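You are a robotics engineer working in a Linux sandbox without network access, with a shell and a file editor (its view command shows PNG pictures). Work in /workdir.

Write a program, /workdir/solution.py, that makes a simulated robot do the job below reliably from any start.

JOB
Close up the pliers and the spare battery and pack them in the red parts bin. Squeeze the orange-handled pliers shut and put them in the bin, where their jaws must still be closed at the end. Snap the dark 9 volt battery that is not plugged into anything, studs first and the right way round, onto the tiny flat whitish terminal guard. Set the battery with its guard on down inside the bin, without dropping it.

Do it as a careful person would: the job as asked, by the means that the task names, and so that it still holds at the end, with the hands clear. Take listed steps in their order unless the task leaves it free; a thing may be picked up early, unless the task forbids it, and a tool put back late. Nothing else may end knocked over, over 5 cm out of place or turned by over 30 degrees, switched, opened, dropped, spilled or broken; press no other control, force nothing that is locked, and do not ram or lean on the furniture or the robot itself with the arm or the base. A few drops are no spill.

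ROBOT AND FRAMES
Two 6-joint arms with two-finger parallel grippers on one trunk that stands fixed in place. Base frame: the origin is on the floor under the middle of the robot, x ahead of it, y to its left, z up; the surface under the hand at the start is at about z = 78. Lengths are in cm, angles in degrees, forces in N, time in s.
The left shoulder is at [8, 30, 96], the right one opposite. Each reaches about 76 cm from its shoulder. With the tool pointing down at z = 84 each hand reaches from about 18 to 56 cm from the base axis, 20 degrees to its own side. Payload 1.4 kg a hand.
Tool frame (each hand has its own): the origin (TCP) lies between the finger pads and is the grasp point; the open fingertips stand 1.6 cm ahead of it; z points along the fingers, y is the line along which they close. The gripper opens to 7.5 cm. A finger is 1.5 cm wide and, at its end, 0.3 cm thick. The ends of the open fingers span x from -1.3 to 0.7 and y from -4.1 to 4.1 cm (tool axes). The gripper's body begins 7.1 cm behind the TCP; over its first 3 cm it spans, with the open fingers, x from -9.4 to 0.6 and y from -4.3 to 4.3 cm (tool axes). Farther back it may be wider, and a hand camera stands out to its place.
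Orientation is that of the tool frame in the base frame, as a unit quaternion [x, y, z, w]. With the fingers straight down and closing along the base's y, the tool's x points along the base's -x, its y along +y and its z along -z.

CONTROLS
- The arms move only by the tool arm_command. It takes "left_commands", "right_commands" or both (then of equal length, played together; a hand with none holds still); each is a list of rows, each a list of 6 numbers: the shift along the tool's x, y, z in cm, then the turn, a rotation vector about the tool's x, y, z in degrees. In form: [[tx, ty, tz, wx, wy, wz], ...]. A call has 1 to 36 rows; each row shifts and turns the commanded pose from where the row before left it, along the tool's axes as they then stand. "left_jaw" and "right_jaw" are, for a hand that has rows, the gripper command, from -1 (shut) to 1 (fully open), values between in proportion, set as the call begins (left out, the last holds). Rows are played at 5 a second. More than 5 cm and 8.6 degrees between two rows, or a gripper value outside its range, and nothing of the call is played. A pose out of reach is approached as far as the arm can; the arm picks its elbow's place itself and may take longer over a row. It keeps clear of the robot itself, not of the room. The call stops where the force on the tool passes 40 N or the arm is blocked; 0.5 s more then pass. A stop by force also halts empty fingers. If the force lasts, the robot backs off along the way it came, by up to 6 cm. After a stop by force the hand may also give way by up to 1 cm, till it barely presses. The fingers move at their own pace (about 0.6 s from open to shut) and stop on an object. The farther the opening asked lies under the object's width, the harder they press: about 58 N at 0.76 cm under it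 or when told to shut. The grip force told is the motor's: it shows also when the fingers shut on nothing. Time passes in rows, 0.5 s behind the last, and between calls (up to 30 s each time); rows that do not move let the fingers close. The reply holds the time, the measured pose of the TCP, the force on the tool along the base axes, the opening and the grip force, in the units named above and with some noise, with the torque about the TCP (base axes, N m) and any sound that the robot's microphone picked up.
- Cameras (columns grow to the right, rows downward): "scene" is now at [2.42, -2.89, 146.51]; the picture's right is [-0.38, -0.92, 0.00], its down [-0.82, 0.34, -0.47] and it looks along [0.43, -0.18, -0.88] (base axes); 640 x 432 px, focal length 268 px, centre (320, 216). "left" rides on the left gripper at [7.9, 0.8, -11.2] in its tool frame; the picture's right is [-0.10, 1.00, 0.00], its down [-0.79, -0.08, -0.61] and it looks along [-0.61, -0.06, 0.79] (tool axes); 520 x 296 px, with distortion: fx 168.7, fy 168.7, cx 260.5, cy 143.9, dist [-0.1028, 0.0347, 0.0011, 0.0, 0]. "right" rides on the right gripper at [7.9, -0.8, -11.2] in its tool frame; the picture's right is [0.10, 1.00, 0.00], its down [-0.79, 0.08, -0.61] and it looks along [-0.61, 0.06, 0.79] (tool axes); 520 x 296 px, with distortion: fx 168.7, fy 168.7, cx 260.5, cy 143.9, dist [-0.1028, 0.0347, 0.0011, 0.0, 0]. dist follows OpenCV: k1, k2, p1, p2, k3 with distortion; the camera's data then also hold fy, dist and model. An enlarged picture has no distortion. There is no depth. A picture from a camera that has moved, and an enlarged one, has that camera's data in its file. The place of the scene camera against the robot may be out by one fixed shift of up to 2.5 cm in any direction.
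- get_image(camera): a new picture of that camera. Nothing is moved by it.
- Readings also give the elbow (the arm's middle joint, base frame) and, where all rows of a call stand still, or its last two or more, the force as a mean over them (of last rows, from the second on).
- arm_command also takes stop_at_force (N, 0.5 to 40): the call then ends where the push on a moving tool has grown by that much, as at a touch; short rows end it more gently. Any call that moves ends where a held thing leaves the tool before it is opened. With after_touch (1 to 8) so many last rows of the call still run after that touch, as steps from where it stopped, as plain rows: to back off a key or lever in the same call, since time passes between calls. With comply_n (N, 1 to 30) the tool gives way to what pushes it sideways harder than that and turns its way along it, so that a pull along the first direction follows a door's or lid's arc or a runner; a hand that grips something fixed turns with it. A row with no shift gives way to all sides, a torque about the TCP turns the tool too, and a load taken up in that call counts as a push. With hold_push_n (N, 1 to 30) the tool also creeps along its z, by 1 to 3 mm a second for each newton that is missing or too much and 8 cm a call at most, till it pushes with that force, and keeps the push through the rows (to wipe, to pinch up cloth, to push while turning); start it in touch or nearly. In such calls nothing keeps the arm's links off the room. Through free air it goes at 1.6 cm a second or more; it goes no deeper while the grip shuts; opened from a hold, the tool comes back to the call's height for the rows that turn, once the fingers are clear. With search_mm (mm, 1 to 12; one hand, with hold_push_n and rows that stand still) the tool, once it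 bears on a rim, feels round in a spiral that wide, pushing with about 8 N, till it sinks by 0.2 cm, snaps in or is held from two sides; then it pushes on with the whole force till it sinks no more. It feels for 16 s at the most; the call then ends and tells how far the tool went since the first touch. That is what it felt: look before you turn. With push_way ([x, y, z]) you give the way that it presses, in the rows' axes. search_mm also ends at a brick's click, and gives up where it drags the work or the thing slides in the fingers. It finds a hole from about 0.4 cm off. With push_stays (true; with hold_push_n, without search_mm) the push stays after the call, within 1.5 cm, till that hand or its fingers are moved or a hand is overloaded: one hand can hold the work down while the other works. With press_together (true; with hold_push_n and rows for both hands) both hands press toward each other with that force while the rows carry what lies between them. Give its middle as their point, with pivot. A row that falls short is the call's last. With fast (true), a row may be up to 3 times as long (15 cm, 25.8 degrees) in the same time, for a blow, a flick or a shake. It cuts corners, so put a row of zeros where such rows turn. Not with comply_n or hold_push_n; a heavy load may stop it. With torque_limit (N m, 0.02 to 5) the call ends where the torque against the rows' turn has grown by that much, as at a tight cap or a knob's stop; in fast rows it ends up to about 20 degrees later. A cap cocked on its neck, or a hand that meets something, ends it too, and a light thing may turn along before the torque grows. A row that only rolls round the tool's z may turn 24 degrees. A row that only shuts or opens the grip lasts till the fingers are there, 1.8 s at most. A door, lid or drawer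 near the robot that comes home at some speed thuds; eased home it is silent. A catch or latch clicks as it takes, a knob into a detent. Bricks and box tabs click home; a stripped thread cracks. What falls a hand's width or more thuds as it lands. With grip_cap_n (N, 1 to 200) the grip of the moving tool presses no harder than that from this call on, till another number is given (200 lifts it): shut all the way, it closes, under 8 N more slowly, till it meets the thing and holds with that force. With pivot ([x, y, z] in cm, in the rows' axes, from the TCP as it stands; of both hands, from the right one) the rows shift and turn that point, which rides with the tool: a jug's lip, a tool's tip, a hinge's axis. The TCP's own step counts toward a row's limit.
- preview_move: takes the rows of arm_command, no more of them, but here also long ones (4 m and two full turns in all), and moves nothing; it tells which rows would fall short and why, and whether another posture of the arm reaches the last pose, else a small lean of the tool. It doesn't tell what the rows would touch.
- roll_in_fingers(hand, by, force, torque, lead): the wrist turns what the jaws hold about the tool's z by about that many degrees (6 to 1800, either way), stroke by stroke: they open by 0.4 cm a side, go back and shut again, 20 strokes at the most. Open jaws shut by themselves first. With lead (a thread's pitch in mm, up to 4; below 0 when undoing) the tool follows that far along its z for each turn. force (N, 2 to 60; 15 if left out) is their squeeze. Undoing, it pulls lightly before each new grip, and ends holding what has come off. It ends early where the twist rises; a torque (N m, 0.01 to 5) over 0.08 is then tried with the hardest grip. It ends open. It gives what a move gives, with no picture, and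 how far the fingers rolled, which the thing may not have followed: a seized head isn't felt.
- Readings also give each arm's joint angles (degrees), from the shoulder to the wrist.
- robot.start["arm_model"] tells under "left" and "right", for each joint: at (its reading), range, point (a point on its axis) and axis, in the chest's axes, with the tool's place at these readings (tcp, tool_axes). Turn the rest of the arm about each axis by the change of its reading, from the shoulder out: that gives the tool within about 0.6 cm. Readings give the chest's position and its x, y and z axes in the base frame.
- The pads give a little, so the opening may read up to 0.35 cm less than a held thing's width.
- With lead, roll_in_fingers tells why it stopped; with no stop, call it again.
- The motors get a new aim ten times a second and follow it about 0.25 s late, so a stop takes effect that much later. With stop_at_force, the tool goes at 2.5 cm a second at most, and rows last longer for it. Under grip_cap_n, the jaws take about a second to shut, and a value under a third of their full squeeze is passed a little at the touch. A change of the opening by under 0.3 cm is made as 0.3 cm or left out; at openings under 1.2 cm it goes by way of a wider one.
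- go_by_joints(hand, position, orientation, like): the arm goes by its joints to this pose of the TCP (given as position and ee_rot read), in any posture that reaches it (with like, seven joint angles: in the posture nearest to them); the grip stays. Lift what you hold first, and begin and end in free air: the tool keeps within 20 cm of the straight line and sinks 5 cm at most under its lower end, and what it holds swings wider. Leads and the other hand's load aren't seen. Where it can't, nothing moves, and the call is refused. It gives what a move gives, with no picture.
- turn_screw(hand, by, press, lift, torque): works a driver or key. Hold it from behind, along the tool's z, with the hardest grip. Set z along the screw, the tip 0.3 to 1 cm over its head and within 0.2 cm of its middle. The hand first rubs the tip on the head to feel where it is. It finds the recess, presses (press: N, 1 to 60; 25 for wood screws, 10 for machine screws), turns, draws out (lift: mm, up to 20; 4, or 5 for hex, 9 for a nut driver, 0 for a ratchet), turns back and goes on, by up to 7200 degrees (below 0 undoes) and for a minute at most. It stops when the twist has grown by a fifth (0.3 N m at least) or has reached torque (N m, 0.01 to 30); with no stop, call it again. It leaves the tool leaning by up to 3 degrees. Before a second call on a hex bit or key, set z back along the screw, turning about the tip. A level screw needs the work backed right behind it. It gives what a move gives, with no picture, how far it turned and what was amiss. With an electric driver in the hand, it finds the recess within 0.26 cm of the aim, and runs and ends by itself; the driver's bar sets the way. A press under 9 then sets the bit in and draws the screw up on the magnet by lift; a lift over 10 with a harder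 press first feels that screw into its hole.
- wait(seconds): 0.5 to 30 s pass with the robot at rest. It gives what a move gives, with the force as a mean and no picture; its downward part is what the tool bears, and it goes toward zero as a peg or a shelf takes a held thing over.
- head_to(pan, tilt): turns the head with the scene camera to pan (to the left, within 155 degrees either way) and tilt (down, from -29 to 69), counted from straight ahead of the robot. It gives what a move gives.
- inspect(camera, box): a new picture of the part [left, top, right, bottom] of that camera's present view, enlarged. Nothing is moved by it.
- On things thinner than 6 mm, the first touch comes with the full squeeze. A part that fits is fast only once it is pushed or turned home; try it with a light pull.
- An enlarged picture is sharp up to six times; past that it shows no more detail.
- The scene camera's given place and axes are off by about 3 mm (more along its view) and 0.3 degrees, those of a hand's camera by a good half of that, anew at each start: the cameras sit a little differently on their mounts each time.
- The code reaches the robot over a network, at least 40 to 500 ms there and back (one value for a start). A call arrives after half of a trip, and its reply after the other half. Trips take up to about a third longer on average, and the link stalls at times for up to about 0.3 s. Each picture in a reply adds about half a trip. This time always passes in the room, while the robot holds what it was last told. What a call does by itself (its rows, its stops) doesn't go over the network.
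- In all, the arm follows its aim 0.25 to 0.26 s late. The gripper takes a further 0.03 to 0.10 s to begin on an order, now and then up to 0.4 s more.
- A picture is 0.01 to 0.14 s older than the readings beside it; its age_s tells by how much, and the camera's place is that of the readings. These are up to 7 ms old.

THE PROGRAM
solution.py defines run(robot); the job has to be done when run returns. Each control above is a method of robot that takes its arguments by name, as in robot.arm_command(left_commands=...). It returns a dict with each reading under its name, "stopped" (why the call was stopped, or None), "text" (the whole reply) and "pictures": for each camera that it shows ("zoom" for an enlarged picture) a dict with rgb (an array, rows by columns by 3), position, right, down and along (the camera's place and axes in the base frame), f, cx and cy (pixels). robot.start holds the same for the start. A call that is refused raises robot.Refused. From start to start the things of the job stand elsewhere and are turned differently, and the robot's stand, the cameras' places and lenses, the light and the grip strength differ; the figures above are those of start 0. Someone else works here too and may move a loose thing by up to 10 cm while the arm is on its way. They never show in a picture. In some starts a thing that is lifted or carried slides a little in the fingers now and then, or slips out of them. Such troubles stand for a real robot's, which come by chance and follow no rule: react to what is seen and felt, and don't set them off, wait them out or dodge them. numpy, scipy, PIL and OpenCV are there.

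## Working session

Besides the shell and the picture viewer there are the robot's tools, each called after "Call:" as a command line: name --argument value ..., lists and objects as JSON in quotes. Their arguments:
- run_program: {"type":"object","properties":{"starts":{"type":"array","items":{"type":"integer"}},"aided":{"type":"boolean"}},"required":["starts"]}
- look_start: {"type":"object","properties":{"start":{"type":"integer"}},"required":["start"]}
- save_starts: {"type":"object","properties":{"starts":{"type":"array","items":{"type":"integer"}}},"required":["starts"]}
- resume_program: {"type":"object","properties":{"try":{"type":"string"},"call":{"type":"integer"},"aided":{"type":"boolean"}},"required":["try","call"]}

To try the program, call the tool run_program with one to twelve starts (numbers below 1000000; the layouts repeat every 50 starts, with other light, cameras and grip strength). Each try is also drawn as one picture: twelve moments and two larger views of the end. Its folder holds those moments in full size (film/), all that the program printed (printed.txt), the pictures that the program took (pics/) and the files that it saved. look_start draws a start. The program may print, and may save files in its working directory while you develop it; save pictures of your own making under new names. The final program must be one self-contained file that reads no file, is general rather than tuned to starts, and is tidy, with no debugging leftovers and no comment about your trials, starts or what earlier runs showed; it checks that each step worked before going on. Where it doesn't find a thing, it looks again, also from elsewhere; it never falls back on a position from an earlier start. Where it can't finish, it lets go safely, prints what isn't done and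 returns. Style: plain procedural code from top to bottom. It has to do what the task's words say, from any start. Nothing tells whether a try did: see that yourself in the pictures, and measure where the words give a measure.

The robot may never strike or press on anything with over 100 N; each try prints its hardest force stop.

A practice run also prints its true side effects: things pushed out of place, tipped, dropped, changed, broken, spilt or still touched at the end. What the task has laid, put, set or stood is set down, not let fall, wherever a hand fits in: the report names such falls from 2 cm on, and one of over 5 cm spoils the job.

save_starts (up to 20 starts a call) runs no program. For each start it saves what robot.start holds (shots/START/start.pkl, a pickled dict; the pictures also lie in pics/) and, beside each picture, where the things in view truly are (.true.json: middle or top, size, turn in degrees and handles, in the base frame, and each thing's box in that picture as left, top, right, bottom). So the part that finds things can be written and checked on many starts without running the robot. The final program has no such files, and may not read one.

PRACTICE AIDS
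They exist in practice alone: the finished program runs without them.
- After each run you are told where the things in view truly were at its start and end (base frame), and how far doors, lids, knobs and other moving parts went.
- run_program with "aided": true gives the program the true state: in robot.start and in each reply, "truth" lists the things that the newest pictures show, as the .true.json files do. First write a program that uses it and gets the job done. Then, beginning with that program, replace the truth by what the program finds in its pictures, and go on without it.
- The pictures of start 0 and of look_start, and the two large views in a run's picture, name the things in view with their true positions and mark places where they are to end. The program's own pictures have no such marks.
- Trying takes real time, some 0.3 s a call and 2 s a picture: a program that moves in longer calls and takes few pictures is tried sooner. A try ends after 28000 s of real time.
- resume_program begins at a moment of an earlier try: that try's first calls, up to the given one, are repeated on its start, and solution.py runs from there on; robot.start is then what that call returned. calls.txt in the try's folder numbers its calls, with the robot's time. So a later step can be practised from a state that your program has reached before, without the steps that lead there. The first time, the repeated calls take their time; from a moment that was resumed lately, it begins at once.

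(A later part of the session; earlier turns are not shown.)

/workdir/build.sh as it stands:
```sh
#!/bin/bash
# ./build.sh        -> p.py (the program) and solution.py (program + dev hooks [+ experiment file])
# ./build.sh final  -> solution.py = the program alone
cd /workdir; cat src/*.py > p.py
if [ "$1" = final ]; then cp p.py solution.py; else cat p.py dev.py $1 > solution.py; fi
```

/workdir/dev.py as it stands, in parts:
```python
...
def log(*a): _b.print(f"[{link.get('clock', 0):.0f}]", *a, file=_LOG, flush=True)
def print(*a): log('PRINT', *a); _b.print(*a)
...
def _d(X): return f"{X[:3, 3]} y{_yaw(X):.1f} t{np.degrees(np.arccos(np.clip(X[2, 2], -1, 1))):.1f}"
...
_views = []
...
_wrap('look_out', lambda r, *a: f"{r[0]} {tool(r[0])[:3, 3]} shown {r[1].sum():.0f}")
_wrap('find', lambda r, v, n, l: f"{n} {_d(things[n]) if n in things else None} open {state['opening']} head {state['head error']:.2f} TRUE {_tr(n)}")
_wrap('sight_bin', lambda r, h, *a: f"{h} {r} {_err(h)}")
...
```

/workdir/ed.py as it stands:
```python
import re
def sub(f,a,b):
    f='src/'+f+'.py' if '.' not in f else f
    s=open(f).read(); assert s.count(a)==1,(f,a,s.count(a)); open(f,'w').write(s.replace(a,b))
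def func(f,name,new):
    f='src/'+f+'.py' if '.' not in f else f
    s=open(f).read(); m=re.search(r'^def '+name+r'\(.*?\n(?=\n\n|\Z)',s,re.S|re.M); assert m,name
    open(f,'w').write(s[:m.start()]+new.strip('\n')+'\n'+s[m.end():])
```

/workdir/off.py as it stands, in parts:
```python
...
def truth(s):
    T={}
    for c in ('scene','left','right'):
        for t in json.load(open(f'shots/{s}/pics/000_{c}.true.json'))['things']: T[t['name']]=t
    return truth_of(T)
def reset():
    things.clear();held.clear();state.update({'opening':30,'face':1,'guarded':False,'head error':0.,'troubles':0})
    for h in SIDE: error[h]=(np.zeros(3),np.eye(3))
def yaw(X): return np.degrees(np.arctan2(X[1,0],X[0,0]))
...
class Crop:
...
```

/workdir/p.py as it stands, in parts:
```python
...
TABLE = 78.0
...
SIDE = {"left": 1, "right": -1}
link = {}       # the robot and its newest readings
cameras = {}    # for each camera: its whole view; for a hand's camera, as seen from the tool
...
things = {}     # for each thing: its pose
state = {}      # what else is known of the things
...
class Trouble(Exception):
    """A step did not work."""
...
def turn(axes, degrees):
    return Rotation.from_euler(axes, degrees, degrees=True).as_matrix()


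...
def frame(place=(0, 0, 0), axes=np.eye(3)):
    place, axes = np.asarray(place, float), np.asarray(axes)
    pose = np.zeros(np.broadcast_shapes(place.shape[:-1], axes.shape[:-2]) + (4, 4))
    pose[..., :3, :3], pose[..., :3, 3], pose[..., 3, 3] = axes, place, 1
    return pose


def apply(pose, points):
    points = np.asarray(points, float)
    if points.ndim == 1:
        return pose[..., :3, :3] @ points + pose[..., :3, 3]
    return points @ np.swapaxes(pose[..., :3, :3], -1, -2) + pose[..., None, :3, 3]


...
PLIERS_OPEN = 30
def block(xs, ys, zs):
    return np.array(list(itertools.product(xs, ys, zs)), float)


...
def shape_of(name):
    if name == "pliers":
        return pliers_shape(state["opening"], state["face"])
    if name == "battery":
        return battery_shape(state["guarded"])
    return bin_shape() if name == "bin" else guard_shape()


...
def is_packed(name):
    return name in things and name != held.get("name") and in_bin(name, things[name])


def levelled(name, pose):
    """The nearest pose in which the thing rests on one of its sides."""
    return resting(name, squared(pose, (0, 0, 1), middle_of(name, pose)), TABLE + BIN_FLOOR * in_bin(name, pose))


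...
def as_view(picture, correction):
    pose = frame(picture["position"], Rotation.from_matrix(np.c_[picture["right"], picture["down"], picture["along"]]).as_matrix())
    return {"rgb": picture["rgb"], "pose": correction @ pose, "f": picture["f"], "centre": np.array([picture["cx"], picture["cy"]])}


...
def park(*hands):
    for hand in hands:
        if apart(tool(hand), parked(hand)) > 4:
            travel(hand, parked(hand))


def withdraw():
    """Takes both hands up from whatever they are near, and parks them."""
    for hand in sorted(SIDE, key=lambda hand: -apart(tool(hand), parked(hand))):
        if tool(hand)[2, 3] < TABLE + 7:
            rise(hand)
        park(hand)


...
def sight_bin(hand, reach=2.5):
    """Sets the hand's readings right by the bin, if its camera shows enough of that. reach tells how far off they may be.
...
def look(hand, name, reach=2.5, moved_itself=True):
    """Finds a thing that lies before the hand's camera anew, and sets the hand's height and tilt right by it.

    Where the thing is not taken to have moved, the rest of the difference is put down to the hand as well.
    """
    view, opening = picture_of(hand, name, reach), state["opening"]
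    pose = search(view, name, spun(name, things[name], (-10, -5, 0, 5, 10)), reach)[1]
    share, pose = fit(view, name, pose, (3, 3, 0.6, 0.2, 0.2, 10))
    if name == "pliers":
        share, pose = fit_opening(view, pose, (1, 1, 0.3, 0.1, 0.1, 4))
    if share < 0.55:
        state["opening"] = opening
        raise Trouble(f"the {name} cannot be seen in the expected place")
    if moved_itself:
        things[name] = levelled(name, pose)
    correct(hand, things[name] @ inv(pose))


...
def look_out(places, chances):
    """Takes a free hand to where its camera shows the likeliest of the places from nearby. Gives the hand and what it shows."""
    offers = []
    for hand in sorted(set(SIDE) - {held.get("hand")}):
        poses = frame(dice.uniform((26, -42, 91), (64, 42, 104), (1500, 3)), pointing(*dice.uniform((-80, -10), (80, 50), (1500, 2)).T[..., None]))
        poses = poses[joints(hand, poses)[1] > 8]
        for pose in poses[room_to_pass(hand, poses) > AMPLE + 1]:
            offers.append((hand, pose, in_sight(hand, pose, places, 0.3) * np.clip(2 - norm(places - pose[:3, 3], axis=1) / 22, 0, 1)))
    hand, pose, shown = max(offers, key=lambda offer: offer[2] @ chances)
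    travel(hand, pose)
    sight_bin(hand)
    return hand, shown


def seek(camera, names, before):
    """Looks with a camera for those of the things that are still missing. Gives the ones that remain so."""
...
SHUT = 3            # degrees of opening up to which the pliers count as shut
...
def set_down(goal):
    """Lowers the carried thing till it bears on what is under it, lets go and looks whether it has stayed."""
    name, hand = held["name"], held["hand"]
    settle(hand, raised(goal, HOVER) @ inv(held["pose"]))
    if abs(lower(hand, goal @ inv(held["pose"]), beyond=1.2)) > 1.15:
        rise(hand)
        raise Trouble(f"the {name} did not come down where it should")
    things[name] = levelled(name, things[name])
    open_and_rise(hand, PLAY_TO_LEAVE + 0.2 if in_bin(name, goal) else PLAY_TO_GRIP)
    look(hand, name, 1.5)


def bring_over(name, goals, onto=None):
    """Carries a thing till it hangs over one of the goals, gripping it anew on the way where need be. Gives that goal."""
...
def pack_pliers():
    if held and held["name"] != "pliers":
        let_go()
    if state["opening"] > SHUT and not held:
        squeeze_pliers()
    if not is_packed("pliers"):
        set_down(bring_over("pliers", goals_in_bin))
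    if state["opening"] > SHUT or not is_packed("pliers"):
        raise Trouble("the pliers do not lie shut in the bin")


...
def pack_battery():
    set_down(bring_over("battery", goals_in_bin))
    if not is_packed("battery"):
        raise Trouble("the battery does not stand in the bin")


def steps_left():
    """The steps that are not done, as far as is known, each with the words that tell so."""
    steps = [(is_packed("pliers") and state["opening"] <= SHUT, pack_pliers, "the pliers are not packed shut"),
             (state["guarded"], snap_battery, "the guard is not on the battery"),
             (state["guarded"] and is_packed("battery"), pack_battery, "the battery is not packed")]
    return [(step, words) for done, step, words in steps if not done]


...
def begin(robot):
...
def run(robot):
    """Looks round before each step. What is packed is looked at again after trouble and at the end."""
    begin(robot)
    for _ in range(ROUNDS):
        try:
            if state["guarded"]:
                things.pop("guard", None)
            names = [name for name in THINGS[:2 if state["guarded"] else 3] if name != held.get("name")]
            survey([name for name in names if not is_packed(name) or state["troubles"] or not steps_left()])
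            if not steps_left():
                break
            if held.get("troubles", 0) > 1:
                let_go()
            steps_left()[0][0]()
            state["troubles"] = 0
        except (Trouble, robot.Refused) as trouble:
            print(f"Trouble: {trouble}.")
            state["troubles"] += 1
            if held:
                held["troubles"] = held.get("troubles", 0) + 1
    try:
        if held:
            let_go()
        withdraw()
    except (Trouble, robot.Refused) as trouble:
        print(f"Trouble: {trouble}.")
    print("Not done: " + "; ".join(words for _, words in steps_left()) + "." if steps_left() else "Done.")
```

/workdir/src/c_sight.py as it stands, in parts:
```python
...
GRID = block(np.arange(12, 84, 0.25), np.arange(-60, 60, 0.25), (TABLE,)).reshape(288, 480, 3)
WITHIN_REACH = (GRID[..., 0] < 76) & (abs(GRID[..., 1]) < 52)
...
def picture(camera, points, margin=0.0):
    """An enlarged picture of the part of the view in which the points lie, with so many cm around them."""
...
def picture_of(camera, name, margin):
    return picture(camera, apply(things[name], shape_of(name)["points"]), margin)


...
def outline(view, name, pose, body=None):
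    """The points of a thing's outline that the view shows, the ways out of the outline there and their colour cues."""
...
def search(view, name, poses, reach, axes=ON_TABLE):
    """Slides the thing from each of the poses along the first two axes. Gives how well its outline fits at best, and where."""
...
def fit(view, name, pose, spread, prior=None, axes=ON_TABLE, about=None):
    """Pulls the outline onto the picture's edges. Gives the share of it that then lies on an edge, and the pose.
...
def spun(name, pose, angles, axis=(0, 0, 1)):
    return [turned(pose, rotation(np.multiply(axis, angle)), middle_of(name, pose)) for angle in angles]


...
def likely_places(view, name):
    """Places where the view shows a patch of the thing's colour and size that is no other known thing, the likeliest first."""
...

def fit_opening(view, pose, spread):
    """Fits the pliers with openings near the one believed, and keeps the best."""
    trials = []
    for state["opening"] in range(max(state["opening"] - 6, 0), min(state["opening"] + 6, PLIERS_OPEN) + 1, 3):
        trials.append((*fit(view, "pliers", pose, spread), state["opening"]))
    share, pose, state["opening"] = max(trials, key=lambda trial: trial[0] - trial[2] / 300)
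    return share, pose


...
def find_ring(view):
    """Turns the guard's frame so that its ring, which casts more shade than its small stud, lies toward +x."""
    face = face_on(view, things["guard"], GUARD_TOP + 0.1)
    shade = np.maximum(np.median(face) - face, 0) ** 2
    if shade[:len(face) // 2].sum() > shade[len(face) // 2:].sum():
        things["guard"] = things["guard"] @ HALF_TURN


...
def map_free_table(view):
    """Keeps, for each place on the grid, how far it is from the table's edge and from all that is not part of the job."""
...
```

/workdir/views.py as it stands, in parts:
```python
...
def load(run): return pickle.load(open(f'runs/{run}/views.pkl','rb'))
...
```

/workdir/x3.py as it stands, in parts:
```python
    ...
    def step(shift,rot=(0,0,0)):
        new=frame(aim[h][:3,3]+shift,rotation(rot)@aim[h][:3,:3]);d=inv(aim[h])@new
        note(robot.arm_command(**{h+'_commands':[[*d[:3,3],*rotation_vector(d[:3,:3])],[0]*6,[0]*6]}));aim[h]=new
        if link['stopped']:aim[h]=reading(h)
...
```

```bash
cd /workdir && cat > /tmp/e5.py <<'EOF'
import sys; sys.path.insert(0,'/workdir')
from ed import *
func('c_sight','find','''
def refind(view, name, pose, reach):
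    """Fits a thing near a pose. Gives the share of its outline that fits, and the pose."""
    pose = search(view, name, spun(name, pose, (-10, -5, 0, 5, 10)), reach)[1]
    tilt = 1.5 if name == "battery" else 0.2
    share, pose = fit(view, name, pose, (3, 3, 1.5 if name == "bin" else 0.6, tilt, tilt, 10))
    if name != "pliers":
        return share, pose
    trials = []
    for state["opening"] in range(max(state["opening"] - 6, 0), min(state["opening"] + 6, PLIERS_OPEN) + 1, 3):
        trials.append((*fit(view, "pliers", pose, (1, 1, 0.3, 0.2, 0.2, 4)), state["opening"]))
    share, pose, state["opening"] = max(trials, key=lambda trial: trial[0] - trial[2] / 200)
    return share, pose


def backing(view, name, share, pose):
    """The share of an outline that fits, counted less where little of the outline shows."""
    return share * min(len(outline(view, name, pose)[0]) / {"bin": 100, "pliers": 130, "battery": 70, "guard": 70}[name], 1)


def guesses(view, name, last):
    """Close pictures, each with a rough pose for the thing: where it was last, then at the likely places for it."""
    if last is not None and backing(view, name, 1, last) > 0.6:
        yield picture(view["camera"], apply(last, shape_of(name)["points"]), 2.5), last
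    reach = {"bin": 5, "pliers": 5, "battery": 2, "guard": 1}[name]
    forms = [(state["opening"], state["face"], side) for side in ((0, 0), (90, 0), (0, 90), (180, 0))[:4 if name == "battery" else 1]]
    if name == "pliers":
        forms = [(opening, face, (0, 0)) for opening in (PLIERS_OPEN, PLIERS_OPEN // 2, 0) for face in (1, -1)]
    for place in likely_places(view, name):
        close = picture(view["camera"], place + block((0,), (0,), (0, 9 if name == "bin" else 2)), shape_of(name)["size"] / 2 + reach)
        trials = []
        for state["opening"], state["face"], side in forms:
            pose = levelled(name, frame(place, turn("xy", side)) @ frame(-shape_of(name)["middle"]))
            angles = range(-180, 0 if reach < 5 and 90 not in side else 180, 10 if reach < 5 else 6)
            pose = search(close, name, spun(name, pose, angles), reach)[1]
            share, pose = fit(close, name, pose, (3, 3, 1.5 if name == "bin" else 0.3, 0.5, 0.5, 8))
            trials.append((backing(close, name, share, pose), pose, state["opening"], state["face"]))
        _, pose, state["opening"], state["face"] = max(trials, key=lambda trial: trial[0])
        yield close, levelled(name, pose)


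def find(view, name, last):
    """Keeps the pose of a thing if its outline fits at one of the guesses."""
    form = state["opening"], state["face"]
    for close, pose in guesses(view, name, last):
        share, pose = refind(close, name, pose, 1.5)
        if backing(close, name, share, pose) > (0.7 if name == "pliers" else 0.6):
            if name == "bin" and view["camera"] == "scene":
                state["head error"] += TABLE - pose[2, 3]
            things[name] = levelled(name, pose)
            if name == "guard":
                find_ring(close)
            return
    state["opening"], state["face"] = form
''')
s=open('src/c_sight.py').read()
a=s.index('def fit_opening');b=s.index('def refind')
open('src/c_sight.py','w').write(s[:a]+s[b:])
sub('e_look','''    view, opening = picture_of(hand, name, reach), state["opening"]
    pose = search(view, name, spun(name, things[name], (-10, -5, 0, 5, 10)), reach)[1]
    share, pose = fit(view, name, pose, (3, 3, 0.6, 0.2, 0.2, 10))
    if name == "pliers":
        share, pose = fit_opening(view, pose, (1, 1, 0.3, 0.1, 0.1, 4))
''','''    opening = state["opening"]
    share, pose = refind(picture_of(hand, name, reach), name, things[name], reach)
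''')
func('e_look','survey','''
def places_for(names, before):
    """Points at which missing things may be, and their chances: on the things as they last lay, and on the table around."""
    bodies = [apply(before[name], shape_of(name)["points"]) for name in names if name in before]
    table = GRID[::10, ::10][WITHIN_REACH[::10, ::10]] + (0, 0, 1.5)
    away = np.min([norm(table - points.mean(0), axis=1) for points in bodies or [things["bin"][None, :3, 3]]], axis=0)
    return np.vstack([table, *bodies]), np.concatenate([1 / (1 + (away / 7) ** 4), *[np.full(len(body), 600 / len(body)) for body in bodies]])


def survey(names):
    """Finds the bin and these things from the head, and whatever it misses from the hands, in one place after another.

    What was last known to lie in the bin, and shows nowhere, is taken to lie there still.
    """
    withdraw()
    before = dict(things)
    packed = [name for name in things if is_packed(name)]
    for name in ("bin", *names):
        things.pop(name, None)
    if all(seek(camera, ["bin"], before) for camera in ("scene", *SIDE)):
        things.update(before)
        raise Trouble("the bin cannot be found")
    for name in packed:
        (before if name in names else things)[name] = things["bin"] @ inv(before["bin"]) @ before[name]
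    missing = seek("scene", names, before)
    for hand in SIDE:
        sight_bin(hand, 6.0)
    places, chances = places_for(missing, before)
    for _ in range(6):
        if missing:
            hand, shown = look_out(places, chances)
            chances *= 1 - 0.97 * shown
            missing = seek(hand, names, before)
            park(hand)
    things.update({name: before[name] for name in missing if name in packed})
    map_free_table(picture("scene", GRID.reshape(-1, 3)))
    for name in set(missing) - set(packed):
        raise Trouble(f"the {name} cannot be found")
    if "battery" in names:
        state["studs seen"] = False
''')
sub('e_look','np.clip(2 - norm(places - pose[:3, 3], axis=1) / 22, 0, 1)','np.clip(2 - norm(places - pose[:3, 3], axis=1) / 25, 0, 1)')
sub('f_job','''    """Lowers the carried thing till it bears on what is under it, lets go and looks whether it has stayed."""''','''    """Lowers the carried thing till it bears on what is under it and lets go. On the table it looks whether that has stayed."""''')
sub('f_job','''    look(hand, name, 1.5)


def bring_over''','''    if not is_packed(name):
        look(hand, name, 1.5)


def bring_over''')
sub('f_job','''    if state["opening"] > SHUT or not is_packed("pliers"):
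        raise Trouble("the pliers do not lie shut in the bin")
''','')
sub('f_job','''    if not is_packed("battery"):
        raise Trouble("the battery does not stand in the bin")
''','')
sub('f_job','''    """Looks round before each step. What is packed is looked at again after trouble and at the end."""''','''    """Looks round after each step, and goes on with the first one that is not seen to be done."""''')
sub('f_job','''if not is_packed(name) or state["troubles"] or not steps_left()])''','''if not (held and is_packed(name))])''')
EOF
python3 /tmp/e5.py; ./build.sh; cat t27.py | head -40; grep -l "find(" t*.py
```

```text
from views import *
import glob
S=[]
for run in sorted(sum([glob.glob(f'runs/{r}*') for r in sys.argv[1].split(',')],[])):
  for i,V in enumerate(load(run[5:])):
    if V['held'].get('name')=='battery' and V['tag'] not in ('scene',V['held']['hand']) and V['link'][V['tag']+'_finger_gap']<2:
        S.append((run[5:],i,V))
pickle.dump(S,open('studs.pkl','wb'))
ims=[]
for run,i,V in S:
    v=restore(V);f=face_on(v,things['battery'],0.05,(4.5,4.5))
    im=cv2.resize(np.clip(np.sqrt(f)*16,0,255).astype('u1'),None,fx=2,fy=2,interpolation=cv2.INTER_CUBIC)
    im=cv2.cvtColor(im,cv2.COLOR_GRAY2RGB);cv2.putText(im,f"{run}",(4,16),0,0.5,(0,255,255),1);ims.append(im)
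sheet(ims,6,300)
t5.py
```

```bash
cd /workdir && cat > t40.py <<'EOF'
from off import *
for s in range(int(sys.argv[1]),int(sys.argv[2])):
    st=pickle.load(open(f'shots/{s}/start.pkl','rb'));reset();link.update(st);link['robot']=Crop(st['pictures'])
    cameras['scene']=dict(as_view(st['pictures']['scene'],np.eye(4)),camera='scene')
    W=truth(s);t=time.time();line=f"{s}"
    seek('scene',['bin'],{})
    if 'bin' not in things: print(s,'NO BIN');continue
    seek('scene',['pliers','battery','guard'],{})
    off=things['bin'][:2,3]-W['bin'][:2,3]
    for n in ('bin','pliers','battery','guard'):
        if n not in things: line+=f" {n} MISSING";continue
        if n not in W: line+=f" {n} (no truth)";continue
        d=things[n][:2,3]-W[n][:2,3]-off;a=(yaw(things[n])-yaw(W[n])+180)%360-180
        if n=='battery':a=(a+90)%180-90
        if norm(d)>0.8 or abs(a)>8: line+=f" {n} {d} {a:.0f}"
    print(line,state['opening'],state['face'],f"{time.time()-t:.0f}s",flush=True)
EOF
(python3 t40.py 0 20 > o1.txt & python3 t40.py 20 40 > o2.txt; wait; cat o1.txt o2.txt)
```

```text
0 30 1 4s
1 30 1 4s
2 guard [ 22.6 -58.7] 107 30 1 4s
3 pliers MISSING battery [-24.9 -44.4] 29 30 1 3s
4 guard [-0.6  0. ] 180 30 1 4s
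5 guard [-0.5 -0.1] -179 30 1 3s
6 30 1 3s
7 30 1 3s
8 30 1 4s
9 guard [-0.6  0. ] 180 30 1 4s
10 30 1 4s
11 pliers MISSING battery [-25.2 -37.8] 32 30 1 3s
12 30 1 4s
13 guard [-0.4  0.1] -179 30 1 4s
14 30 1 4s
15 pliers MISSING battery [-22.4 -42.6] 50 guard [-0.4 -0.1] 179 30 1 1s
16 guard [-0.5 -0. ] -180 30 1 3s
17 30 1 4s
18 30 1 3s
19 30 1 3s
20 30 1 4s
21 guard [ 24.8 -10.2] 176 30 1 4s
22 guard [-0.5 -0.1] -179 30 1 4s
23 30 1 5s
24 30 1 3s
25 30 1 3s
26 guard [-0.5  0. ] 179 30 1 4s
27 30 1 4s
28 30 1 3s
29 30 1 3s
30 battery [0.  0.3] 9 guard [-0.7 -0.1] 178 30 1 4s
31 battery MISSING 30 1 5s
32 30 1 4s
33 30 1 4s
34 30 1 4s
35 guard [ 22.7 -52.4] -129 30 1 3s
36 30 1 3s
37 30 1 4s
38 30 1 3s
39 pliers MISSING battery [-23.4 -41.1] 68 30 1 1s
```

```bash
cd /workdir && cat > x8.py <<'EOF'
def experiment(robot):
    begin(robot)
    survey(["pliers", "battery", "guard"])
    known = dict(things)
    view = picture("scene", GRID.reshape(-1, 3))
    for name in ("battery", "guard", "pliers"):
        # the true one stays known under another name, so that only false places are offered
        real = globals()['likely_places']
        def others(v, n):
            things[n] = known[n]
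            places = real(v, n)
            del things[n]
            return places
        globals()['likely_places'] = others
        things.pop(name)
        form = state["opening"], state["face"]
        for close, pose in guesses(view, name, None):
            share, pose = refind(close, name, pose, 1.5)
            _views[-1]['false'] = name, pose
            log('FALSE', name, close['n'], round(share, 2), round(backing(close, name, share, pose), 2), _d(pose))
        state["opening"], state["face"] = form
        globals()['likely_places'] = real
        things[name] = known[name]
EOF
cat >> dev.py <<'EOF'
_backing = backing
EOF
sed -i '$d' dev.py
python3 - <<'EOF'
import sys; sys.path.insert(0,'/workdir')
from ed import *
sub('dev.py',"""f"{n} {_d(things[n]) if n in things else None} open""","""f"{n} {_d(things[n]) if n in things else None} share {max([f[1] for f in _views[-1].get('fits', [])[-3 if n == 'pliers' else -1:]] or [0]):.2f} open""")
EOF
./build.sh x8.py
```

```text
(no output)
```

Call:
run_program --starts '[52,53,61,65,71,81,85,89]' --aided true

```text
start 52: the program ran to its end; ended at 24 s after 22 calls; force stops 0; side effects: none; picture: runs/030_start52/film.png
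truly, at the start (base frame, cm): pliers handle middle [31.4, -19.4, 78.9], turned to 30.0 degrees (shut 0.0, open 30.0); orange combination pliers middle [34.8, -15.1, 78.9], turned -32.0 degrees; battery terminal guard middle [48.8, 21.9, 78.3], turned -33.0 degrees; spare 9 volt battery middle [53.0, 25.0, 80.3], turned -90.0 degrees; short red wire middle [59.5, -21.6, 78.2], turned -116.0 degrees; cream surface socket middle [69.9, 35.8, 80.0], turned -84.0 degrees; red parts bin middle [55.0, -2.0, 84.2], turned 0.0 degrees; light blue cable middle [72.6, -30.9, 78.8]; white cable middle [75.4, -35.0, 79.2]; white triple switch middle [71.9, 9.1, 79.2], turned -93.0 degrees; white switch first rocker middle [73.9, 9.0, 80.4], turned to -7.0 degrees (shut -7.0, open 7.0); dark blue cable middle [80.2, -36.0, 78.3]; dark red cable middle [81.3, -38.9, 78.8]; tall blue housing middle [61.5, 68.5, 81.2], turned -104.0 degrees
truly, at the end (base frame, cm): pliers handle middle [31.4, -19.4, 78.9], turned to 30.0 degrees (shut 0.0, open 30.0); orange combination pliers middle [34.8, -15.1, 78.9], turned -32.0 degrees; battery terminal guard middle [48.8, 21.9, 78.3], turned -33.0 degrees; spare 9 volt battery middle [53.0, 25.0, 80.3], turned -90.0 degrees; earth terminal screw middle [67.8, 35.6, 80.9], turned to 0.0 degrees (shut 0.0, open 540.0); neutral terminal screw middle [68.8, 36.6, 80.9], turned to 0.0 degrees (shut 0.0, open 540.0); live terminal screw middle [69.0, 34.8, 80.9], turned to 0.0 degrees (shut 0.0, open 540.0); cream surface socket middle [69.9, 35.8, 80.0], turned -84.0 degrees; feed terminal screw middle [71.2, 36.9, 80.9], turned to 0.0 degrees (shut 0.0, open 540.0); lamp terminal screw middle [71.3, 35.9, 80.9], turned to 0.0 degrees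 (shut 0.0, open 540.0); light blue cable middle [72.6, -30.9, 78.8]; tall blue housing middle [61.5, 68.5, 81.2], turned -104.0 degrees; white cable middle [75.4, -35.0, 79.2]
truly, parts that move: pliers handle turns from 0 (shut) to 30 (open) degrees: 30 at the start, 30 to 30 on the way, 30 at the end; white switch first rocker turns from -7 (shut) to 7 (open) degrees: -7 at the start, -7 to -7 on the way, -7 at the end; earth terminal screw turns from 0 (shut) to 540 (open) degrees: 0 at the start, 0 to 0 on the way, 0 at the end; neutral terminal screw turns from 0 (shut) to 540 (open) degrees: 0 at the start, 0 to 0 on the way, 0 at the end; live terminal screw turns from 0 (shut) to 540 (open) degrees: 0 at the start, 0 to 0 on the way, 0 at the end; feed terminal screw turns from 0 (shut) to 540 (open) degrees: 0 at the start, 0 to 0 on the way, 0 at the end; lamp terminal screw turns from 0 (shut) to 540 (open) degrees: 0 at the start, 0 to 0 on the way, 0 at the end

start 53: the program ran to its end; ended at 20 s after 20 calls; force stops 0; side effects: none; picture: runs/030_start53/film.png
truly, at the start (base frame, cm): pliers handle middle [31.3, -22.8, 78.9], turned to 30.0 degrees (shut 0.0, open 30.0); orange combination pliers middle [36.8, -23.0, 78.9], turned -86.0 degrees; battery terminal guard middle [48.4, -1.7, 78.3], turned 179.0 degrees; spare 9 volt battery middle [58.0, 15.0, 80.3], turned -90.0 degrees; short red wire middle [64.5, -31.6, 78.2], turned -116.0 degrees; red parts bin middle [59.6, -6.5, 84.2], turned 3.0 degrees; cream surface socket middle [74.9, 25.8, 80.0], turned -84.0 degrees; tall blue housing middle [66.5, 58.5, 81.2], turned -104.0 degrees; light blue cable middle [77.6, -40.9, 78.8]; white cable middle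 [80.4, -45.0, 79.2]
truly, at the end (base frame, cm): pliers handle middle [31.3, -22.8, 78.9], turned to 30.0 degrees (shut 0.0, open 30.0); orange combination pliers middle [36.8, -23.0, 78.9], turned -86.0 degrees; battery terminal guard middle [48.4, -1.7, 78.3], turned 179.0 degrees; short red wire middle [64.5, -31.6, 78.2], turned -116.0 degrees; spare 9 volt battery middle [58.0, 15.0, 80.3], turned -90.0 degrees; tall blue housing middle [66.5, 58.5, 81.2], turned -104.0 degrees; red parts bin middle [59.6, -6.5, 84.2], turned 3.0 degrees
truly, parts that move: pliers handle turns from 0 (shut) to 30 (open) degrees: 30 at the start, 30 to 30 on the way, 30 at the end

start 61: the program ran to its end; ended at 74 s after 53 calls; force stops 0; side effects: none; picture: runs/030_start61/film.png
truly, at the start (base frame, cm): pliers handle middle [35.7, -11.6, 78.9], turned to 30.0 degrees (shut 0.0, open 30.0); orange combination pliers middle [41.2, -11.4, 78.9], turned -82.0 degrees; battery terminal guard middle [60.1, 12.5, 78.3], turned 157.0 degrees; spare 9 volt battery middle [63.0, 20.0, 80.3], turned -90.0 degrees; red parts bin middle [65.0, -7.0, 84.2], turned 0.0 degrees; cream surface socket middle [79.9, 30.8, 80.0], turned -84.0 degrees; light blue cable middle [82.6, -35.9, 78.8]
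truly, at the end (base frame, cm): pliers handle middle [35.7, -11.6, 78.9], turned to 30.0 degrees (shut 0.0, open 30.0); orange combination pliers middle [41.2, -11.4, 78.9], turned -82.0 degrees; battery terminal guard middle [60.1, 12.5, 78.3], turned 157.0 degrees; spare 9 volt battery middle [63.0, 20.0, 80.3], turned -90.0 degrees; short red wire middle [69.5, -26.6, 78.2], turned -116.0 degrees
truly, parts that move: pliers handle turns from 0 (shut) to 30 (open) degrees: 30 at the start, 30 to 30 on the way, 30 at the end; white switch third rocker turns from -7 (shut) to 7 (open) degrees: 7 at the start, 7 to 7 on the way, 7 at the end; white switch second rocker turns from -7 (shut) to 7 (open) degrees: 7 at the start, 7 to 7 on the way, 7 at the end; white switch first rocker turns from -7 (shut) to 7 (open) degrees: -7 at the start, -7 to -7 on the way, -7 at the end

start 65: the program ran to its end; ended at 16 s after 20 calls; force stops 0; side effects: none; picture: runs/030_start65/film.png
truly, at the start (base frame, cm): pliers handle middle [28.5, -13.6, 78.9], turned to 30.0 degrees (shut 0.0, open 30.0); orange combination pliers middle [32.0, -17.8, 78.9], turned -135.0 degrees; battery terminal guard middle [44.5, 12.1, 78.3], turned 9.0 degrees; spare 9 volt battery middle [48.0, 20.0, 80.3], turned -90.0 degrees; short red wire middle [54.5, -26.6, 78.2], turned -116.0 degrees; red parts bin middle [50.0, -7.0, 84.2], turned 0.0 degrees; cream surface socket middle [64.9, 30.8, 80.0], turned -84.0 degrees; light blue cable middle [67.6, -35.9, 78.8]; white cable middle [70.4, -40.0, 79.2]; clear-handled screwdriver middle [68.4, -5.5, 78.8], turned 17.0 degrees; tall blue housing middle [56.5, 63.5, 81.2], turned -104.0 degrees;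 dark blue cable middle [75.2, -41.0, 78.3]; white triple switch middle [66.9, 4.1, 79.2], turned -93.0 degrees; white switch first rocker middle [68.9, 4.0, 80.4], turned to -7.0 degrees (shut -7.0, open 7.0); single-stripped blue lead middle [71.2, -3.0, 78.2], turned 179.0 degrees; white triple socket middle [81.3, 34.8, 80.0], turned -97.0 degrees
truly, at the end (base frame, cm): pliers handle middle [28.5, -13.6, 78.9], turned to 30.0 degrees (shut 0.0, open 30.0); orange combination pliers middle [32.0, -17.8, 78.9], turned -135.0 degrees; battery terminal guard middle [44.5, 12.1, 78.3], turned 9.0 degrees; spare 9 volt battery middle [48.0, 20.0, 80.3], turned -90.0 degrees; short red wire middle [54.5, -26.6, 78.2], turned -116.0 degrees; cream surface socket middle [64.9, 30.8, 80.0], turned -84.0 degrees; tall blue housing middle [56.5, 63.5, 81.2], turned -104.0 degrees; light blue cable middle [67.6, -35.9, 78.8]; red parts bin middle [50.0, -7.0, 84.2], turned 0.0 degrees; white cable middle [70.4, -40.0, 79.2]; short red wire middle [70.0, -25.4, 78.2], turned 153.0 degrees; green insulation offcut middle [73.3, -30.8, 78.2], turned 178.0 degrees; red insulation offcut middle [70.5, -20.3, 78.2], turned 136.0 degrees; blue insulation offcut middle [72.5, -24.8, 78.2], turned 130.0 degrees; dark blue cable middle [75.2, -41.0, 78.3]; grey insulation offcut middle [73.8, -26.8, 78.2], turned 151.0 degrees
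truly, parts that move: pliers handle turns from 0 (shut) to 30 (open) degrees: 30 at the start, 30 to 30 on the way, 30 at the end; white switch first rocker turns from -7 (shut) to 7 (open) degrees: -7 at the start, -7 to -7 on the way, -7 at the end; earth terminal screw turns from 0 (shut) to 540 (open) degrees: 0 at the start, 0 to 0 on the way, 0 at the end; live terminal screw turns from 0 (shut) to 540 (open) degrees: 0 at the start, 0 to 0 on the way, 0 at the end; feed terminal screw turns from 0 (shut) to 540 (open) degrees: 0 at the start, 0 to 0 on the way, 0 at the end; lamp terminal screw turns from 0 (shut) to 540 (open) degrees: 0 at the start, 0 to 0 on the way, 0 at the end

start 71: the program ran to its end; ended at 18 s after 22 calls; force stops 0; side effects: none; picture: runs/030_start71/film.png
truly, at the start (base frame, cm): pliers handle middle [27.9, -14.3, 78.9], turned to 30.0 degrees (shut 0.0, open 30.0); orange combination pliers middle [33.4, -13.6, 78.9], turned -76.0 degrees; battery terminal guard middle [46.3, 16.8, 78.3], turned 8.0 degrees; spare 9 volt battery middle [53.0, 20.0, 80.3], turned -90.0 degrees; short red wire middle [59.5, -26.6, 78.2], turned -116.0 degrees; red parts bin middle [55.0, -7.0, 84.2], turned 0.0 degrees; cream surface socket middle [69.9, 30.8, 80.0], turned -84.0 degrees; light blue cable middle [72.6, -35.9, 78.8]; white cable middle [75.4, -40.0, 79.2]; clear-handled screwdriver middle [73.4, -5.5, 78.8], turned 17.0 degrees; tall blue housing middle [61.5, 63.5, 81.2], turned -104.0 degrees; white triple switch middle [71.9, 4.1, 79.2], turned -93.0 degrees; dark blue cable middle [80.2, -41.0, 78.3]; white switch first rocker middle [73.9, 4.0, 80.4], turned to -7.0 degrees (shut -7.0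, open 7.0)
truly, at the end (base frame, cm): pliers handle middle [27.9, -14.3, 78.9], turned to 30.0 degrees (shut 0.0, open 30.0); orange combination pliers middle [33.4, -13.6, 78.9], turned -76.0 degrees; battery terminal guard middle [46.3, 16.8, 78.3], turned 8.0 degrees; spare 9 volt battery middle [53.0, 20.0, 80.3], turned -90.0 degrees; short red wire middle [59.5, -26.6, 78.2], turned -116.0 degrees; cream surface socket middle [69.9, 30.8, 80.0], turned -84.0 degrees; tall blue housing middle [61.5, 63.5, 81.2], turned -104.0 degrees; red parts bin middle [55.0, -7.0, 84.2], turned 0.0 degrees; light blue cable middle [72.6, -35.9, 78.8]; white cable middle [75.4, -40.0, 79.2]
truly, parts that move: pliers handle turns from 0 (shut) to 30 (open) degrees: 30 at the start, 30 to 30 on the way, 30 at the end; white switch first rocker turns from -7 (shut) to 7 (open) degrees: -7 at the start, -7 to -7 on the way, -7 at the end

start 81: the program ran to its end; ended at 17 s after 21 calls; force stops 0; side effects: none; picture: runs/030_start81/film.png
truly, at the start (base frame, cm): pliers handle middle [31.0, -11.3, 78.9], turned to 30.0 degrees (shut 0.0, open 30.0); orange combination pliers middle [35.4, -8.0, 78.9], turned -48.0 degrees; battery terminal guard middle [40.0, 15.1, 78.3], turned -157.0 degrees; spare 9 volt battery middle [53.0, 25.0, 80.3], turned -90.0 degrees; short red wire middle [59.5, -21.6, 78.2], turned -116.0 degrees; red parts bin middle [54.8, 10.3, 84.2], turned 0.0 degrees; cream surface socket middle [69.9, 35.8, 80.0], turned -84.0 degrees; light blue cable middle [72.6, -30.9, 78.8]; white cable middle [75.4, -35.0, 79.2]; white triple switch middle [71.9, 9.1, 79.2], turned -93.0 degrees; white switch first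 rocker middle [73.9, 9.0, 80.4], turned to -7.0 degrees (shut -7.0, open 7.0); single-stripped white lead middle [71.5, 3.7, 78.2], turned -168.0 degrees; dark blue cable middle [80.2, -36.0, 78.3]; clear-handled screwdriver middle [73.4, -0.5, 78.8], turned 17.0 degrees; dark red cable middle [81.3, -38.9, 78.8]; tall blue housing middle [61.5, 68.5, 81.2], turned -104.0 degrees
truly, at the end (base frame, cm): pliers handle middle [31.0, -11.3, 78.9], turned to 30.0 degrees (shut 0.0, open 30.0); orange combination pliers middle [35.4, -8.0, 78.9], turned -48.0 degrees; battery terminal guard middle [40.0, 15.1, 78.3], turned -157.0 degrees; spare 9 volt battery middle [53.0, 25.0, 80.3], turned -90.0 degrees; red parts bin middle [54.8, 10.3, 84.2], turned 0.0 degrees; cream surface socket middle [69.9, 35.8, 80.0], turned -84.0 degrees; light blue cable middle [72.6, -30.9, 78.8]; tall blue housing middle [61.5, 68.5, 81.2], turned -104.0 degrees; white cable middle [75.4, -35.0, 79.2]
truly, parts that move: pliers handle turns from 0 (shut) to 30 (open) degrees: 30 at the start, 30 to 30 on the way, 30 at the end; white switch first rocker turns from -7 (shut) to 7 (open) degrees: -7 at the start, -7 to -7 on the way, -7 at the end

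start 85: the program ran to its end; ended at 20 s after 22 calls; force stops 0; side effects: none; picture: runs/030_start85/film.png
truly, at the start (base frame, cm): pliers handle middle [34.0, -6.6, 78.9], turned to 30.0 degrees (shut 0.0, open 30.0); orange combination pliers middle [39.5, -7.2, 78.9], turned -90.0 degrees; battery terminal guard middle [48.4, 15.9, 78.3], turned -157.0 degrees; spare 9 volt battery middle [53.0, 25.0, 80.3], turned -90.0 degrees; short red wire middle [59.5, -21.6, 78.2], turned -116.0 degrees; cream surface socket middle [69.9, 35.8, 80.0], turned -84.0 degrees; red parts bin middle [55.0, -2.0, 84.2], turned 0.0 degrees; light blue cable middle [72.6, -30.9, 78.8]; white cable middle [75.4, -35.0, 79.2]; white triple switch middle [71.9, 9.1, 79.2], turned -93.0 degrees; dark blue cable middle [80.2, -36.0, 78.3]; clear-handled screwdriver middle [73.4, -0.5, 78.8], turned 17.0 degrees; tall blue housing middle [61.5, 68.5, 81.2], turned -104.0 degrees
truly, at the end (base frame, cm): pliers handle middle [34.0, -6.6, 78.9], turned to 30.0 degrees (shut 0.0, open 30.0); orange combination pliers middle [39.5, -7.2, 78.9], turned -90.0 degrees; battery terminal guard middle [48.4, 15.9, 78.3], turned -157.0 degrees; spare 9 volt battery middle [53.0, 25.0, 80.3], turned -90.0 degrees; short red wire middle [59.5, -21.6, 78.2], turned -116.0 degrees; cream surface socket middle [69.9, 35.8, 80.0], turned -84.0 degrees; light blue cable middle [72.6, -30.9, 78.8]; tall blue housing middle [61.5, 68.5, 81.2], turned -104.0 degrees; white cable middle [75.4, -35.0, 79.2]; red parts bin middle [55.0, -2.0, 84.2], turned 0.0 degrees
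truly, parts that move: pliers handle turns from 0 (shut) to 30 (open) degrees: 30 at the start, 30 to 30 on the way, 30 at the end

start 89: the program ran to its end; ended at 18 s after 21 calls; force stops 0; side effects: none; picture: runs/030_start89/film.png
truly, at the start (base frame, cm): pliers handle middle [29.7, -6.9, 78.9], turned to 30.0 degrees (shut 0.0, open 30.0); orange combination pliers middle [34.3, -9.7, 78.9], turned -116.0 degrees; battery terminal guard middle [46.1, 12.1, 78.3], turned -6.0 degrees; spare 9 volt battery middle [53.0, 25.0, 80.3], turned -90.0 degrees; short red wire middle [59.5, -21.6, 78.2], turned -116.0 degrees; cream surface socket middle [69.9, 35.8, 80.0], turned -84.0 degrees; red parts bin middle [55.0, -2.0, 84.2], turned 0.0 degrees; light blue cable middle [72.6, -30.9, 78.8]; white cable middle [75.4, -35.0, 79.2]; white triple switch middle [71.9, 9.1, 79.2], turned -93.0 degrees; white switch first rocker middle [73.9, 9.0, 80.4], turned to -7.0 degrees (shut -7.0, open 7.0); dark blue cable middle [80.2, -36.0, 78.3]; dark red cable middle [81.3, -38.9, 78.8]
truly, at the end (base frame, cm): pliers handle middle [29.7, -6.9, 78.9], turned to 30.0 degrees (shut 0.0, open 30.0); orange combination pliers middle [34.3, -9.7, 78.9], turned -116.0 degrees; battery terminal guard middle [46.1, 12.1, 78.3], turned -6.0 degrees; spare 9 volt battery middle [53.0, 25.0, 80.3], turned -90.0 degrees; cream surface socket middle [69.9, 35.8, 80.0], turned -84.0 degrees; light blue cable middle [72.6, -30.9, 78.8]; tall blue housing middle [61.5, 68.5, 81.2], turned -104.0 degrees; white cable middle [75.4, -35.0, 79.2]; red parts bin middle [55.0, -2.0, 84.2], turned 0.0 degrees
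truly, parts that move: pliers handle turns from 0 (shut) to 30 (open) degrees: 30 at the start, 30 to 30 on the way, 30 at the end; white switch first rocker turns from -7 (shut) to 7 (open) degrees: -7 at the start, -7 to -7 on the way, -7 at the end; earth terminal screw turns from 0 (shut) to 540 (open) degrees: 0 at the start, 0 to 0 on the way, 0 at the end; neutral terminal screw turns from 0 (shut) to 540 (open) degrees: 0 at the start, 0 to 0 on the way, 0 at the end; live terminal screw turns from 0 (shut) to 540 (open) degrees: 0 at the start, 0 to 0 on the way, 0 at the end; feed terminal screw turns from 0 (shut) to 540 (open) degrees: 0 at the start, 0 to 0 on the way, 0 at the end; lamp terminal screw turns from 0 (shut) to 540 (open) degrees: 0 at the start, 0 to 0 on the way, 0 at the end
```

```bash
cd /workdir && for d in runs/030_start*; do echo == $d; grep "find ->\|FALSE\|look_out\|Error" $d/log.txt | sed 's/  */ /g; s/ t0.0//; s/open [0-9]* head [-0-9.]*//; s/pivot.*//' | cut -c1-120; done
```

```text
== runs/030_start52
[10] find -> bin [56.79 -1.45 78. ] y0.3 share 0.92  TRUE [55.0, -2.0, 84.2] y0.0 t0
[10] find -> pliers [ 39.07 -17.85 78. ] y-17.1 share 0.79  TRUE [34.8, -15.1, 78.9] y-32.0 t0 
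[10] find -> battery [54.94 25.71 78. ] y-90.0 share 0.94  TRUE [53.0, 25.0, 80.3] y-90.0 t0
[10] find -> guard [50.52 22.48 78. ] y-32.9 share 1.00  TRUE [48.8, 21.9, 78.3] y-33.0 t0
[10] FALSE battery 10 0.45 0.45 [ 25.1 -43.47 78. ] y-62.6 t0.1
[10] FALSE battery 11 0.31 0.31 [ 27.6 -45.97 79.29] y-73.9 t89.8
[10] FALSE battery 12 0.31 0.31 [ 26.39 -21.69 78.86] y86.0 t89.9
[10] FALSE guard 13 0.2 0.2 [ 48.71 -49.57 77.99] y-68.1
[10] FALSE guard 14 0.33 0.33 [ 71.89 -29.58 77.91] y-121.3
[10] FALSE guard 15 0.31 0.31 [68.64 38.1 77.99] y-148.8
== runs/030_start53
[10] find -> bin [59.02 -5.76 78. ] y2.8 share 0.89  TRUE [59.6, -6.5, 84.2] y3.0 t0
[10] find -> pliers [ 34.81 -26.35 78. ] y-71.6 share 0.72  TRUE [36.8, -23.0, 78.9] y-86.0 t0 
[10] find -> battery [57.63 15.79 78. ] y-90.1 share 0.92  TRUE [58.0, 15.0, 80.3] y-90.0 t0
[10] find -> guard [47.55 -1.02 78. ] y178.5 share 1.00  TRUE [48.4, -1.7, 78.3] y179.0 t0
[10] FALSE battery 10 0.41 0.41 [ 26.52 -45.98 78.89] y89.6 t90.2
[10] FALSE guard 11 0.31 0.31 [ 75.37 -45.98 77.88] y-104.8
[10] FALSE guard 12 0.19 0.19 [ 68.87 -42.22 77.98] y-174.5
[10] FALSE guard 13 0.38 0.38 [ 74.42 -39.48 77.88] y-120.8
== runs/030_start61
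[9] find -> bin [66.11 -8.31 78. ] y-0.4 share 0.90  TRUE [65.0, -7.0, 84.2] y0.0 t0
[9] find -> pliers None share 0.68  TRUE [41.2, -11.4, 78.9] y-82.0 t0 
[9] find -> battery [64.52 18.86 78. ] y-90.4 share 0.93  TRUE [63.0, 20.0, 80.3] y-90.0 t0
[9] find -> guard [61.33 11.27 78. ] y156.1 share 1.00  TRUE [60.1, 12.5, 78.3] y157.0 t0
[21] look_out -> right [ 60.21 -27.7 98.19] shown 54
[21] find -> pliers None share 0.99  TRUE [41.2, -11.4, 78.9] y-82.0 t0 
[34] look_out -> right [ 55.38 -35.8 95.53] shown 148
[34] find -> pliers None share 0.00  TRUE [41.2, -11.4, 78.9] y-82.0 t0 
[45] look_out -> right [ 60.18 -22.16 97.7 ] shown 68
[45] find -> pliers None share 0.00  TRUE [41.2, -11.4, 78.9] y-82.0 t0 
[59] look_out -> left [43.08 2.64 90.7 ] shown 173
[59] find -> pliers [ 41.14 -16.47 78. ] y-68.5 share 0.74  TRUE [41.2, -11.4, 78.9] y-82.0 t0 
[69] FALSE battery 21 0.44 0.44 [ 30.93 -43.61 78.88] y89.8 t90.2
[69] FALSE battery 22 0.41 0.41 [ 36.23 -13.23 78.87] y179.5 t90.0
[69] FALSE battery 23 0.3 0.3 [ 36.15 -27.28 79.29] y-47.5 t90.0
[69] FALSE guard 24 0.05 0.05 [ 56.63 -50.38 78. ] y-154.8
[69] FALSE guard 25 0.08 0.08 [ 57.42 -50.61 78.01] y-22.9
[69] FALSE guard 26 0.2 0.2 [ 73.52 -41.99 77.96] y-139.1
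== runs/030_start65
[9] find -> bin [50.82 -5.05 78. ] y0.2 share 0.88  TRUE [50.0, -7.0, 84.2] y0.0 t0
[9] find -> pliers [ 28.7 -17.83 78. ] y-119.9 share 0.92  TRUE [32.0, -17.8, 78.9] y-135.0 t0 
[9] find -> battery [49. 22.18 78. ] y-89.7 share 0.92  TRUE [48.0, 20.0, 80.3] y-90.0 t0
[9] find -> guard [44.9 13.98 78. ] y9.7 share 1.00  TRUE [44.5, 12.1, 78.3] y9.0 t0
[9] FALSE battery 10 0.44 0.44 [78.16 18.2 77.95] y172.2 t0.3
[9] FALSE guard 11 0.58 0.58 [66.54 8.5 78.03] y177.7
[9] FALSE guard 12 0.36 0.36 [ 44.3 -50.24 78.01] y-103.1
[9] FALSE guard 13 0.33 0.33 [ 65.74 -32.99 77.95] y-121.7
== runs/030_start71
[9] find -> bin [56.45 -6.14 78. ] y-0.3 share 0.89  TRUE [55.0, -7.0, 84.2] y0.0 t0
[9] find -> pliers [ 34.07 -16.9 78. ] y-62.4 share 0.79  TRUE [33.4, -13.6, 78.9] y-76.0 t0 
[9] find -> battery [54.81 21.04 78. ] y-90.3 share 0.94  TRUE [53.0, 20.0, 80.3] y-90.0 t0
[9] find -> guard [47.65 17.7 78. ] y7.6 share 1.00  TRUE [46.3, 16.8, 78.3] y8.0 t0
[9] FALSE battery 10 0.34 0.34 [ 26.64 -51.14 78.89] y179.4 t90.2
[9] FALSE battery 11 0.4 0.4 [ 23.32 -43.18 78.83] y89.9 t89.7
[9] FALSE battery 12 0.31 0.31 [ 26.86 -23.03 79.28] y50.9 t90.1
[9] FALSE guard 13 0.58 0.58 [72.44 7.19 78.02] y176.8
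[9] FALSE guard 14 0.22 0.22 [ 65.36 -37.66 78.04] y-152.8
[9] FALSE guard 15 0.3 0.3 [ 69.89 -35.9 78.05] y-163.6
== runs/030_start81
[9] find -> bin [55.55 8.77 78. ] y-0.4 share 0.97  TRUE [54.8, 10.3, 84.2] y0.0 t0
[9] find -> pliers [ 37.55 -13.24 78. ] y-33.2 share 0.85  TRUE [35.4, -8.0, 78.9] y-48.0 t0 
[9] find -> battery [53.86 23.58 78. ] y-90.0 share 0.98  TRUE [53.0, 25.0, 80.3] y-90.0 t0
[9] find -> guard [40.65 13.63 78. ] y-156.9 share 1.00  TRUE [40.0, 15.1, 78.3] y-157.0 t0
[9] FALSE battery 10 0.34 0.34 [ 26.35 -48.55 79.26] y1.2 t90.0
[9] FALSE battery 11 0.36 0.36 [ 26.36 -44.39 79.24] y-62.0 t89.7
[9] FALSE guard 12 0.31 0.31 [ 47.83 -48.6 78. ] y-110.4
[9] FALSE guard 13 0.36 0.36 [ 70.5 -31.47 77.94] y-122.4
[9] FALSE guard 14 0.35 0.35 [68.05 36.12 77.99] y-149.9
== runs/030_start85
[9] find -> bin [54.22 -1.45 78. ] y-0.2 share 0.92  TRUE [55.0, -2.0, 84.2] y0.0 t0
[9] find -> pliers [ 37.03 -10.7 78. ] y-75.5 share 0.94  TRUE [39.5, -7.2, 78.9] y-90.0 t0 
[9] find -> battery [52.56 25.79 78. ] y-90.3 share 0.94  TRUE [53.0, 25.0, 80.3] y-90.0 t0
[9] find -> guard [47.29 16.39 78. ] y-156.8 share 1.00  TRUE [48.4, 15.9, 78.3] y-157.0 t0
[9] FALSE battery 10 0.32 0.32 [ 23.65 -43.7 78.04] y-64.6 t0.2
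[9] FALSE battery 11 0.4 0.4 [ 21.76 -48.87 77.99] y-70.9 t0.2
[9] FALSE battery 12 0.36 0.36 [ 21.32 -40.55 78.86] y89.9 t89.9
[9] FALSE guard 13 0.35 0.35 [ 69.16 -29.63 77.93] y-123.6
[9] FALSE guard 14 0.38 0.38 [66.47 38.23 77.99] y-147.3
[9] FALSE guard 15 0.18 0.18 [ 61.86 -36.73 78.01] y-75.7
== runs/030_start89
[9] find -> bin [56.54 -3.12 78. ] y0.4 share 0.89  TRUE [55.0, -2.0, 84.2] y0.0 t0
[9] find -> pliers [ 32.6 -14.13 78. ] y-101.3 share 0.90  TRUE [34.3, -9.7, 78.9] y-116.0 t0 
[9] find -> battery [54.58 23.99 78. ] y-89.7 share 0.84  TRUE [53.0, 25.0, 80.3] y-90.0 t0
[9] find -> guard [47.67 10.94 78. ] y-5.7 share 0.95  TRUE [46.1, 12.1, 78.3] y-6.0 t0
[9] FALSE battery 10 0.45 0.45 [ 24.95 -44.35 77.99] y-63.2 t0.1
[9] FALSE guard 11 0.06 0.06 [ 45.43 -45.37 78. ] y-91.8
[9] FALSE guard 12 0.64 0.64 [72.33 10.4 77.99] y177.3
[9] FALSE guard 13 0.33 0.33 [68.37 36.45 78. ] y-149.8
[9] FALSE pliers 14 0.88 0.88 [ 32.6 -14.14 78.68] y-101.3
```

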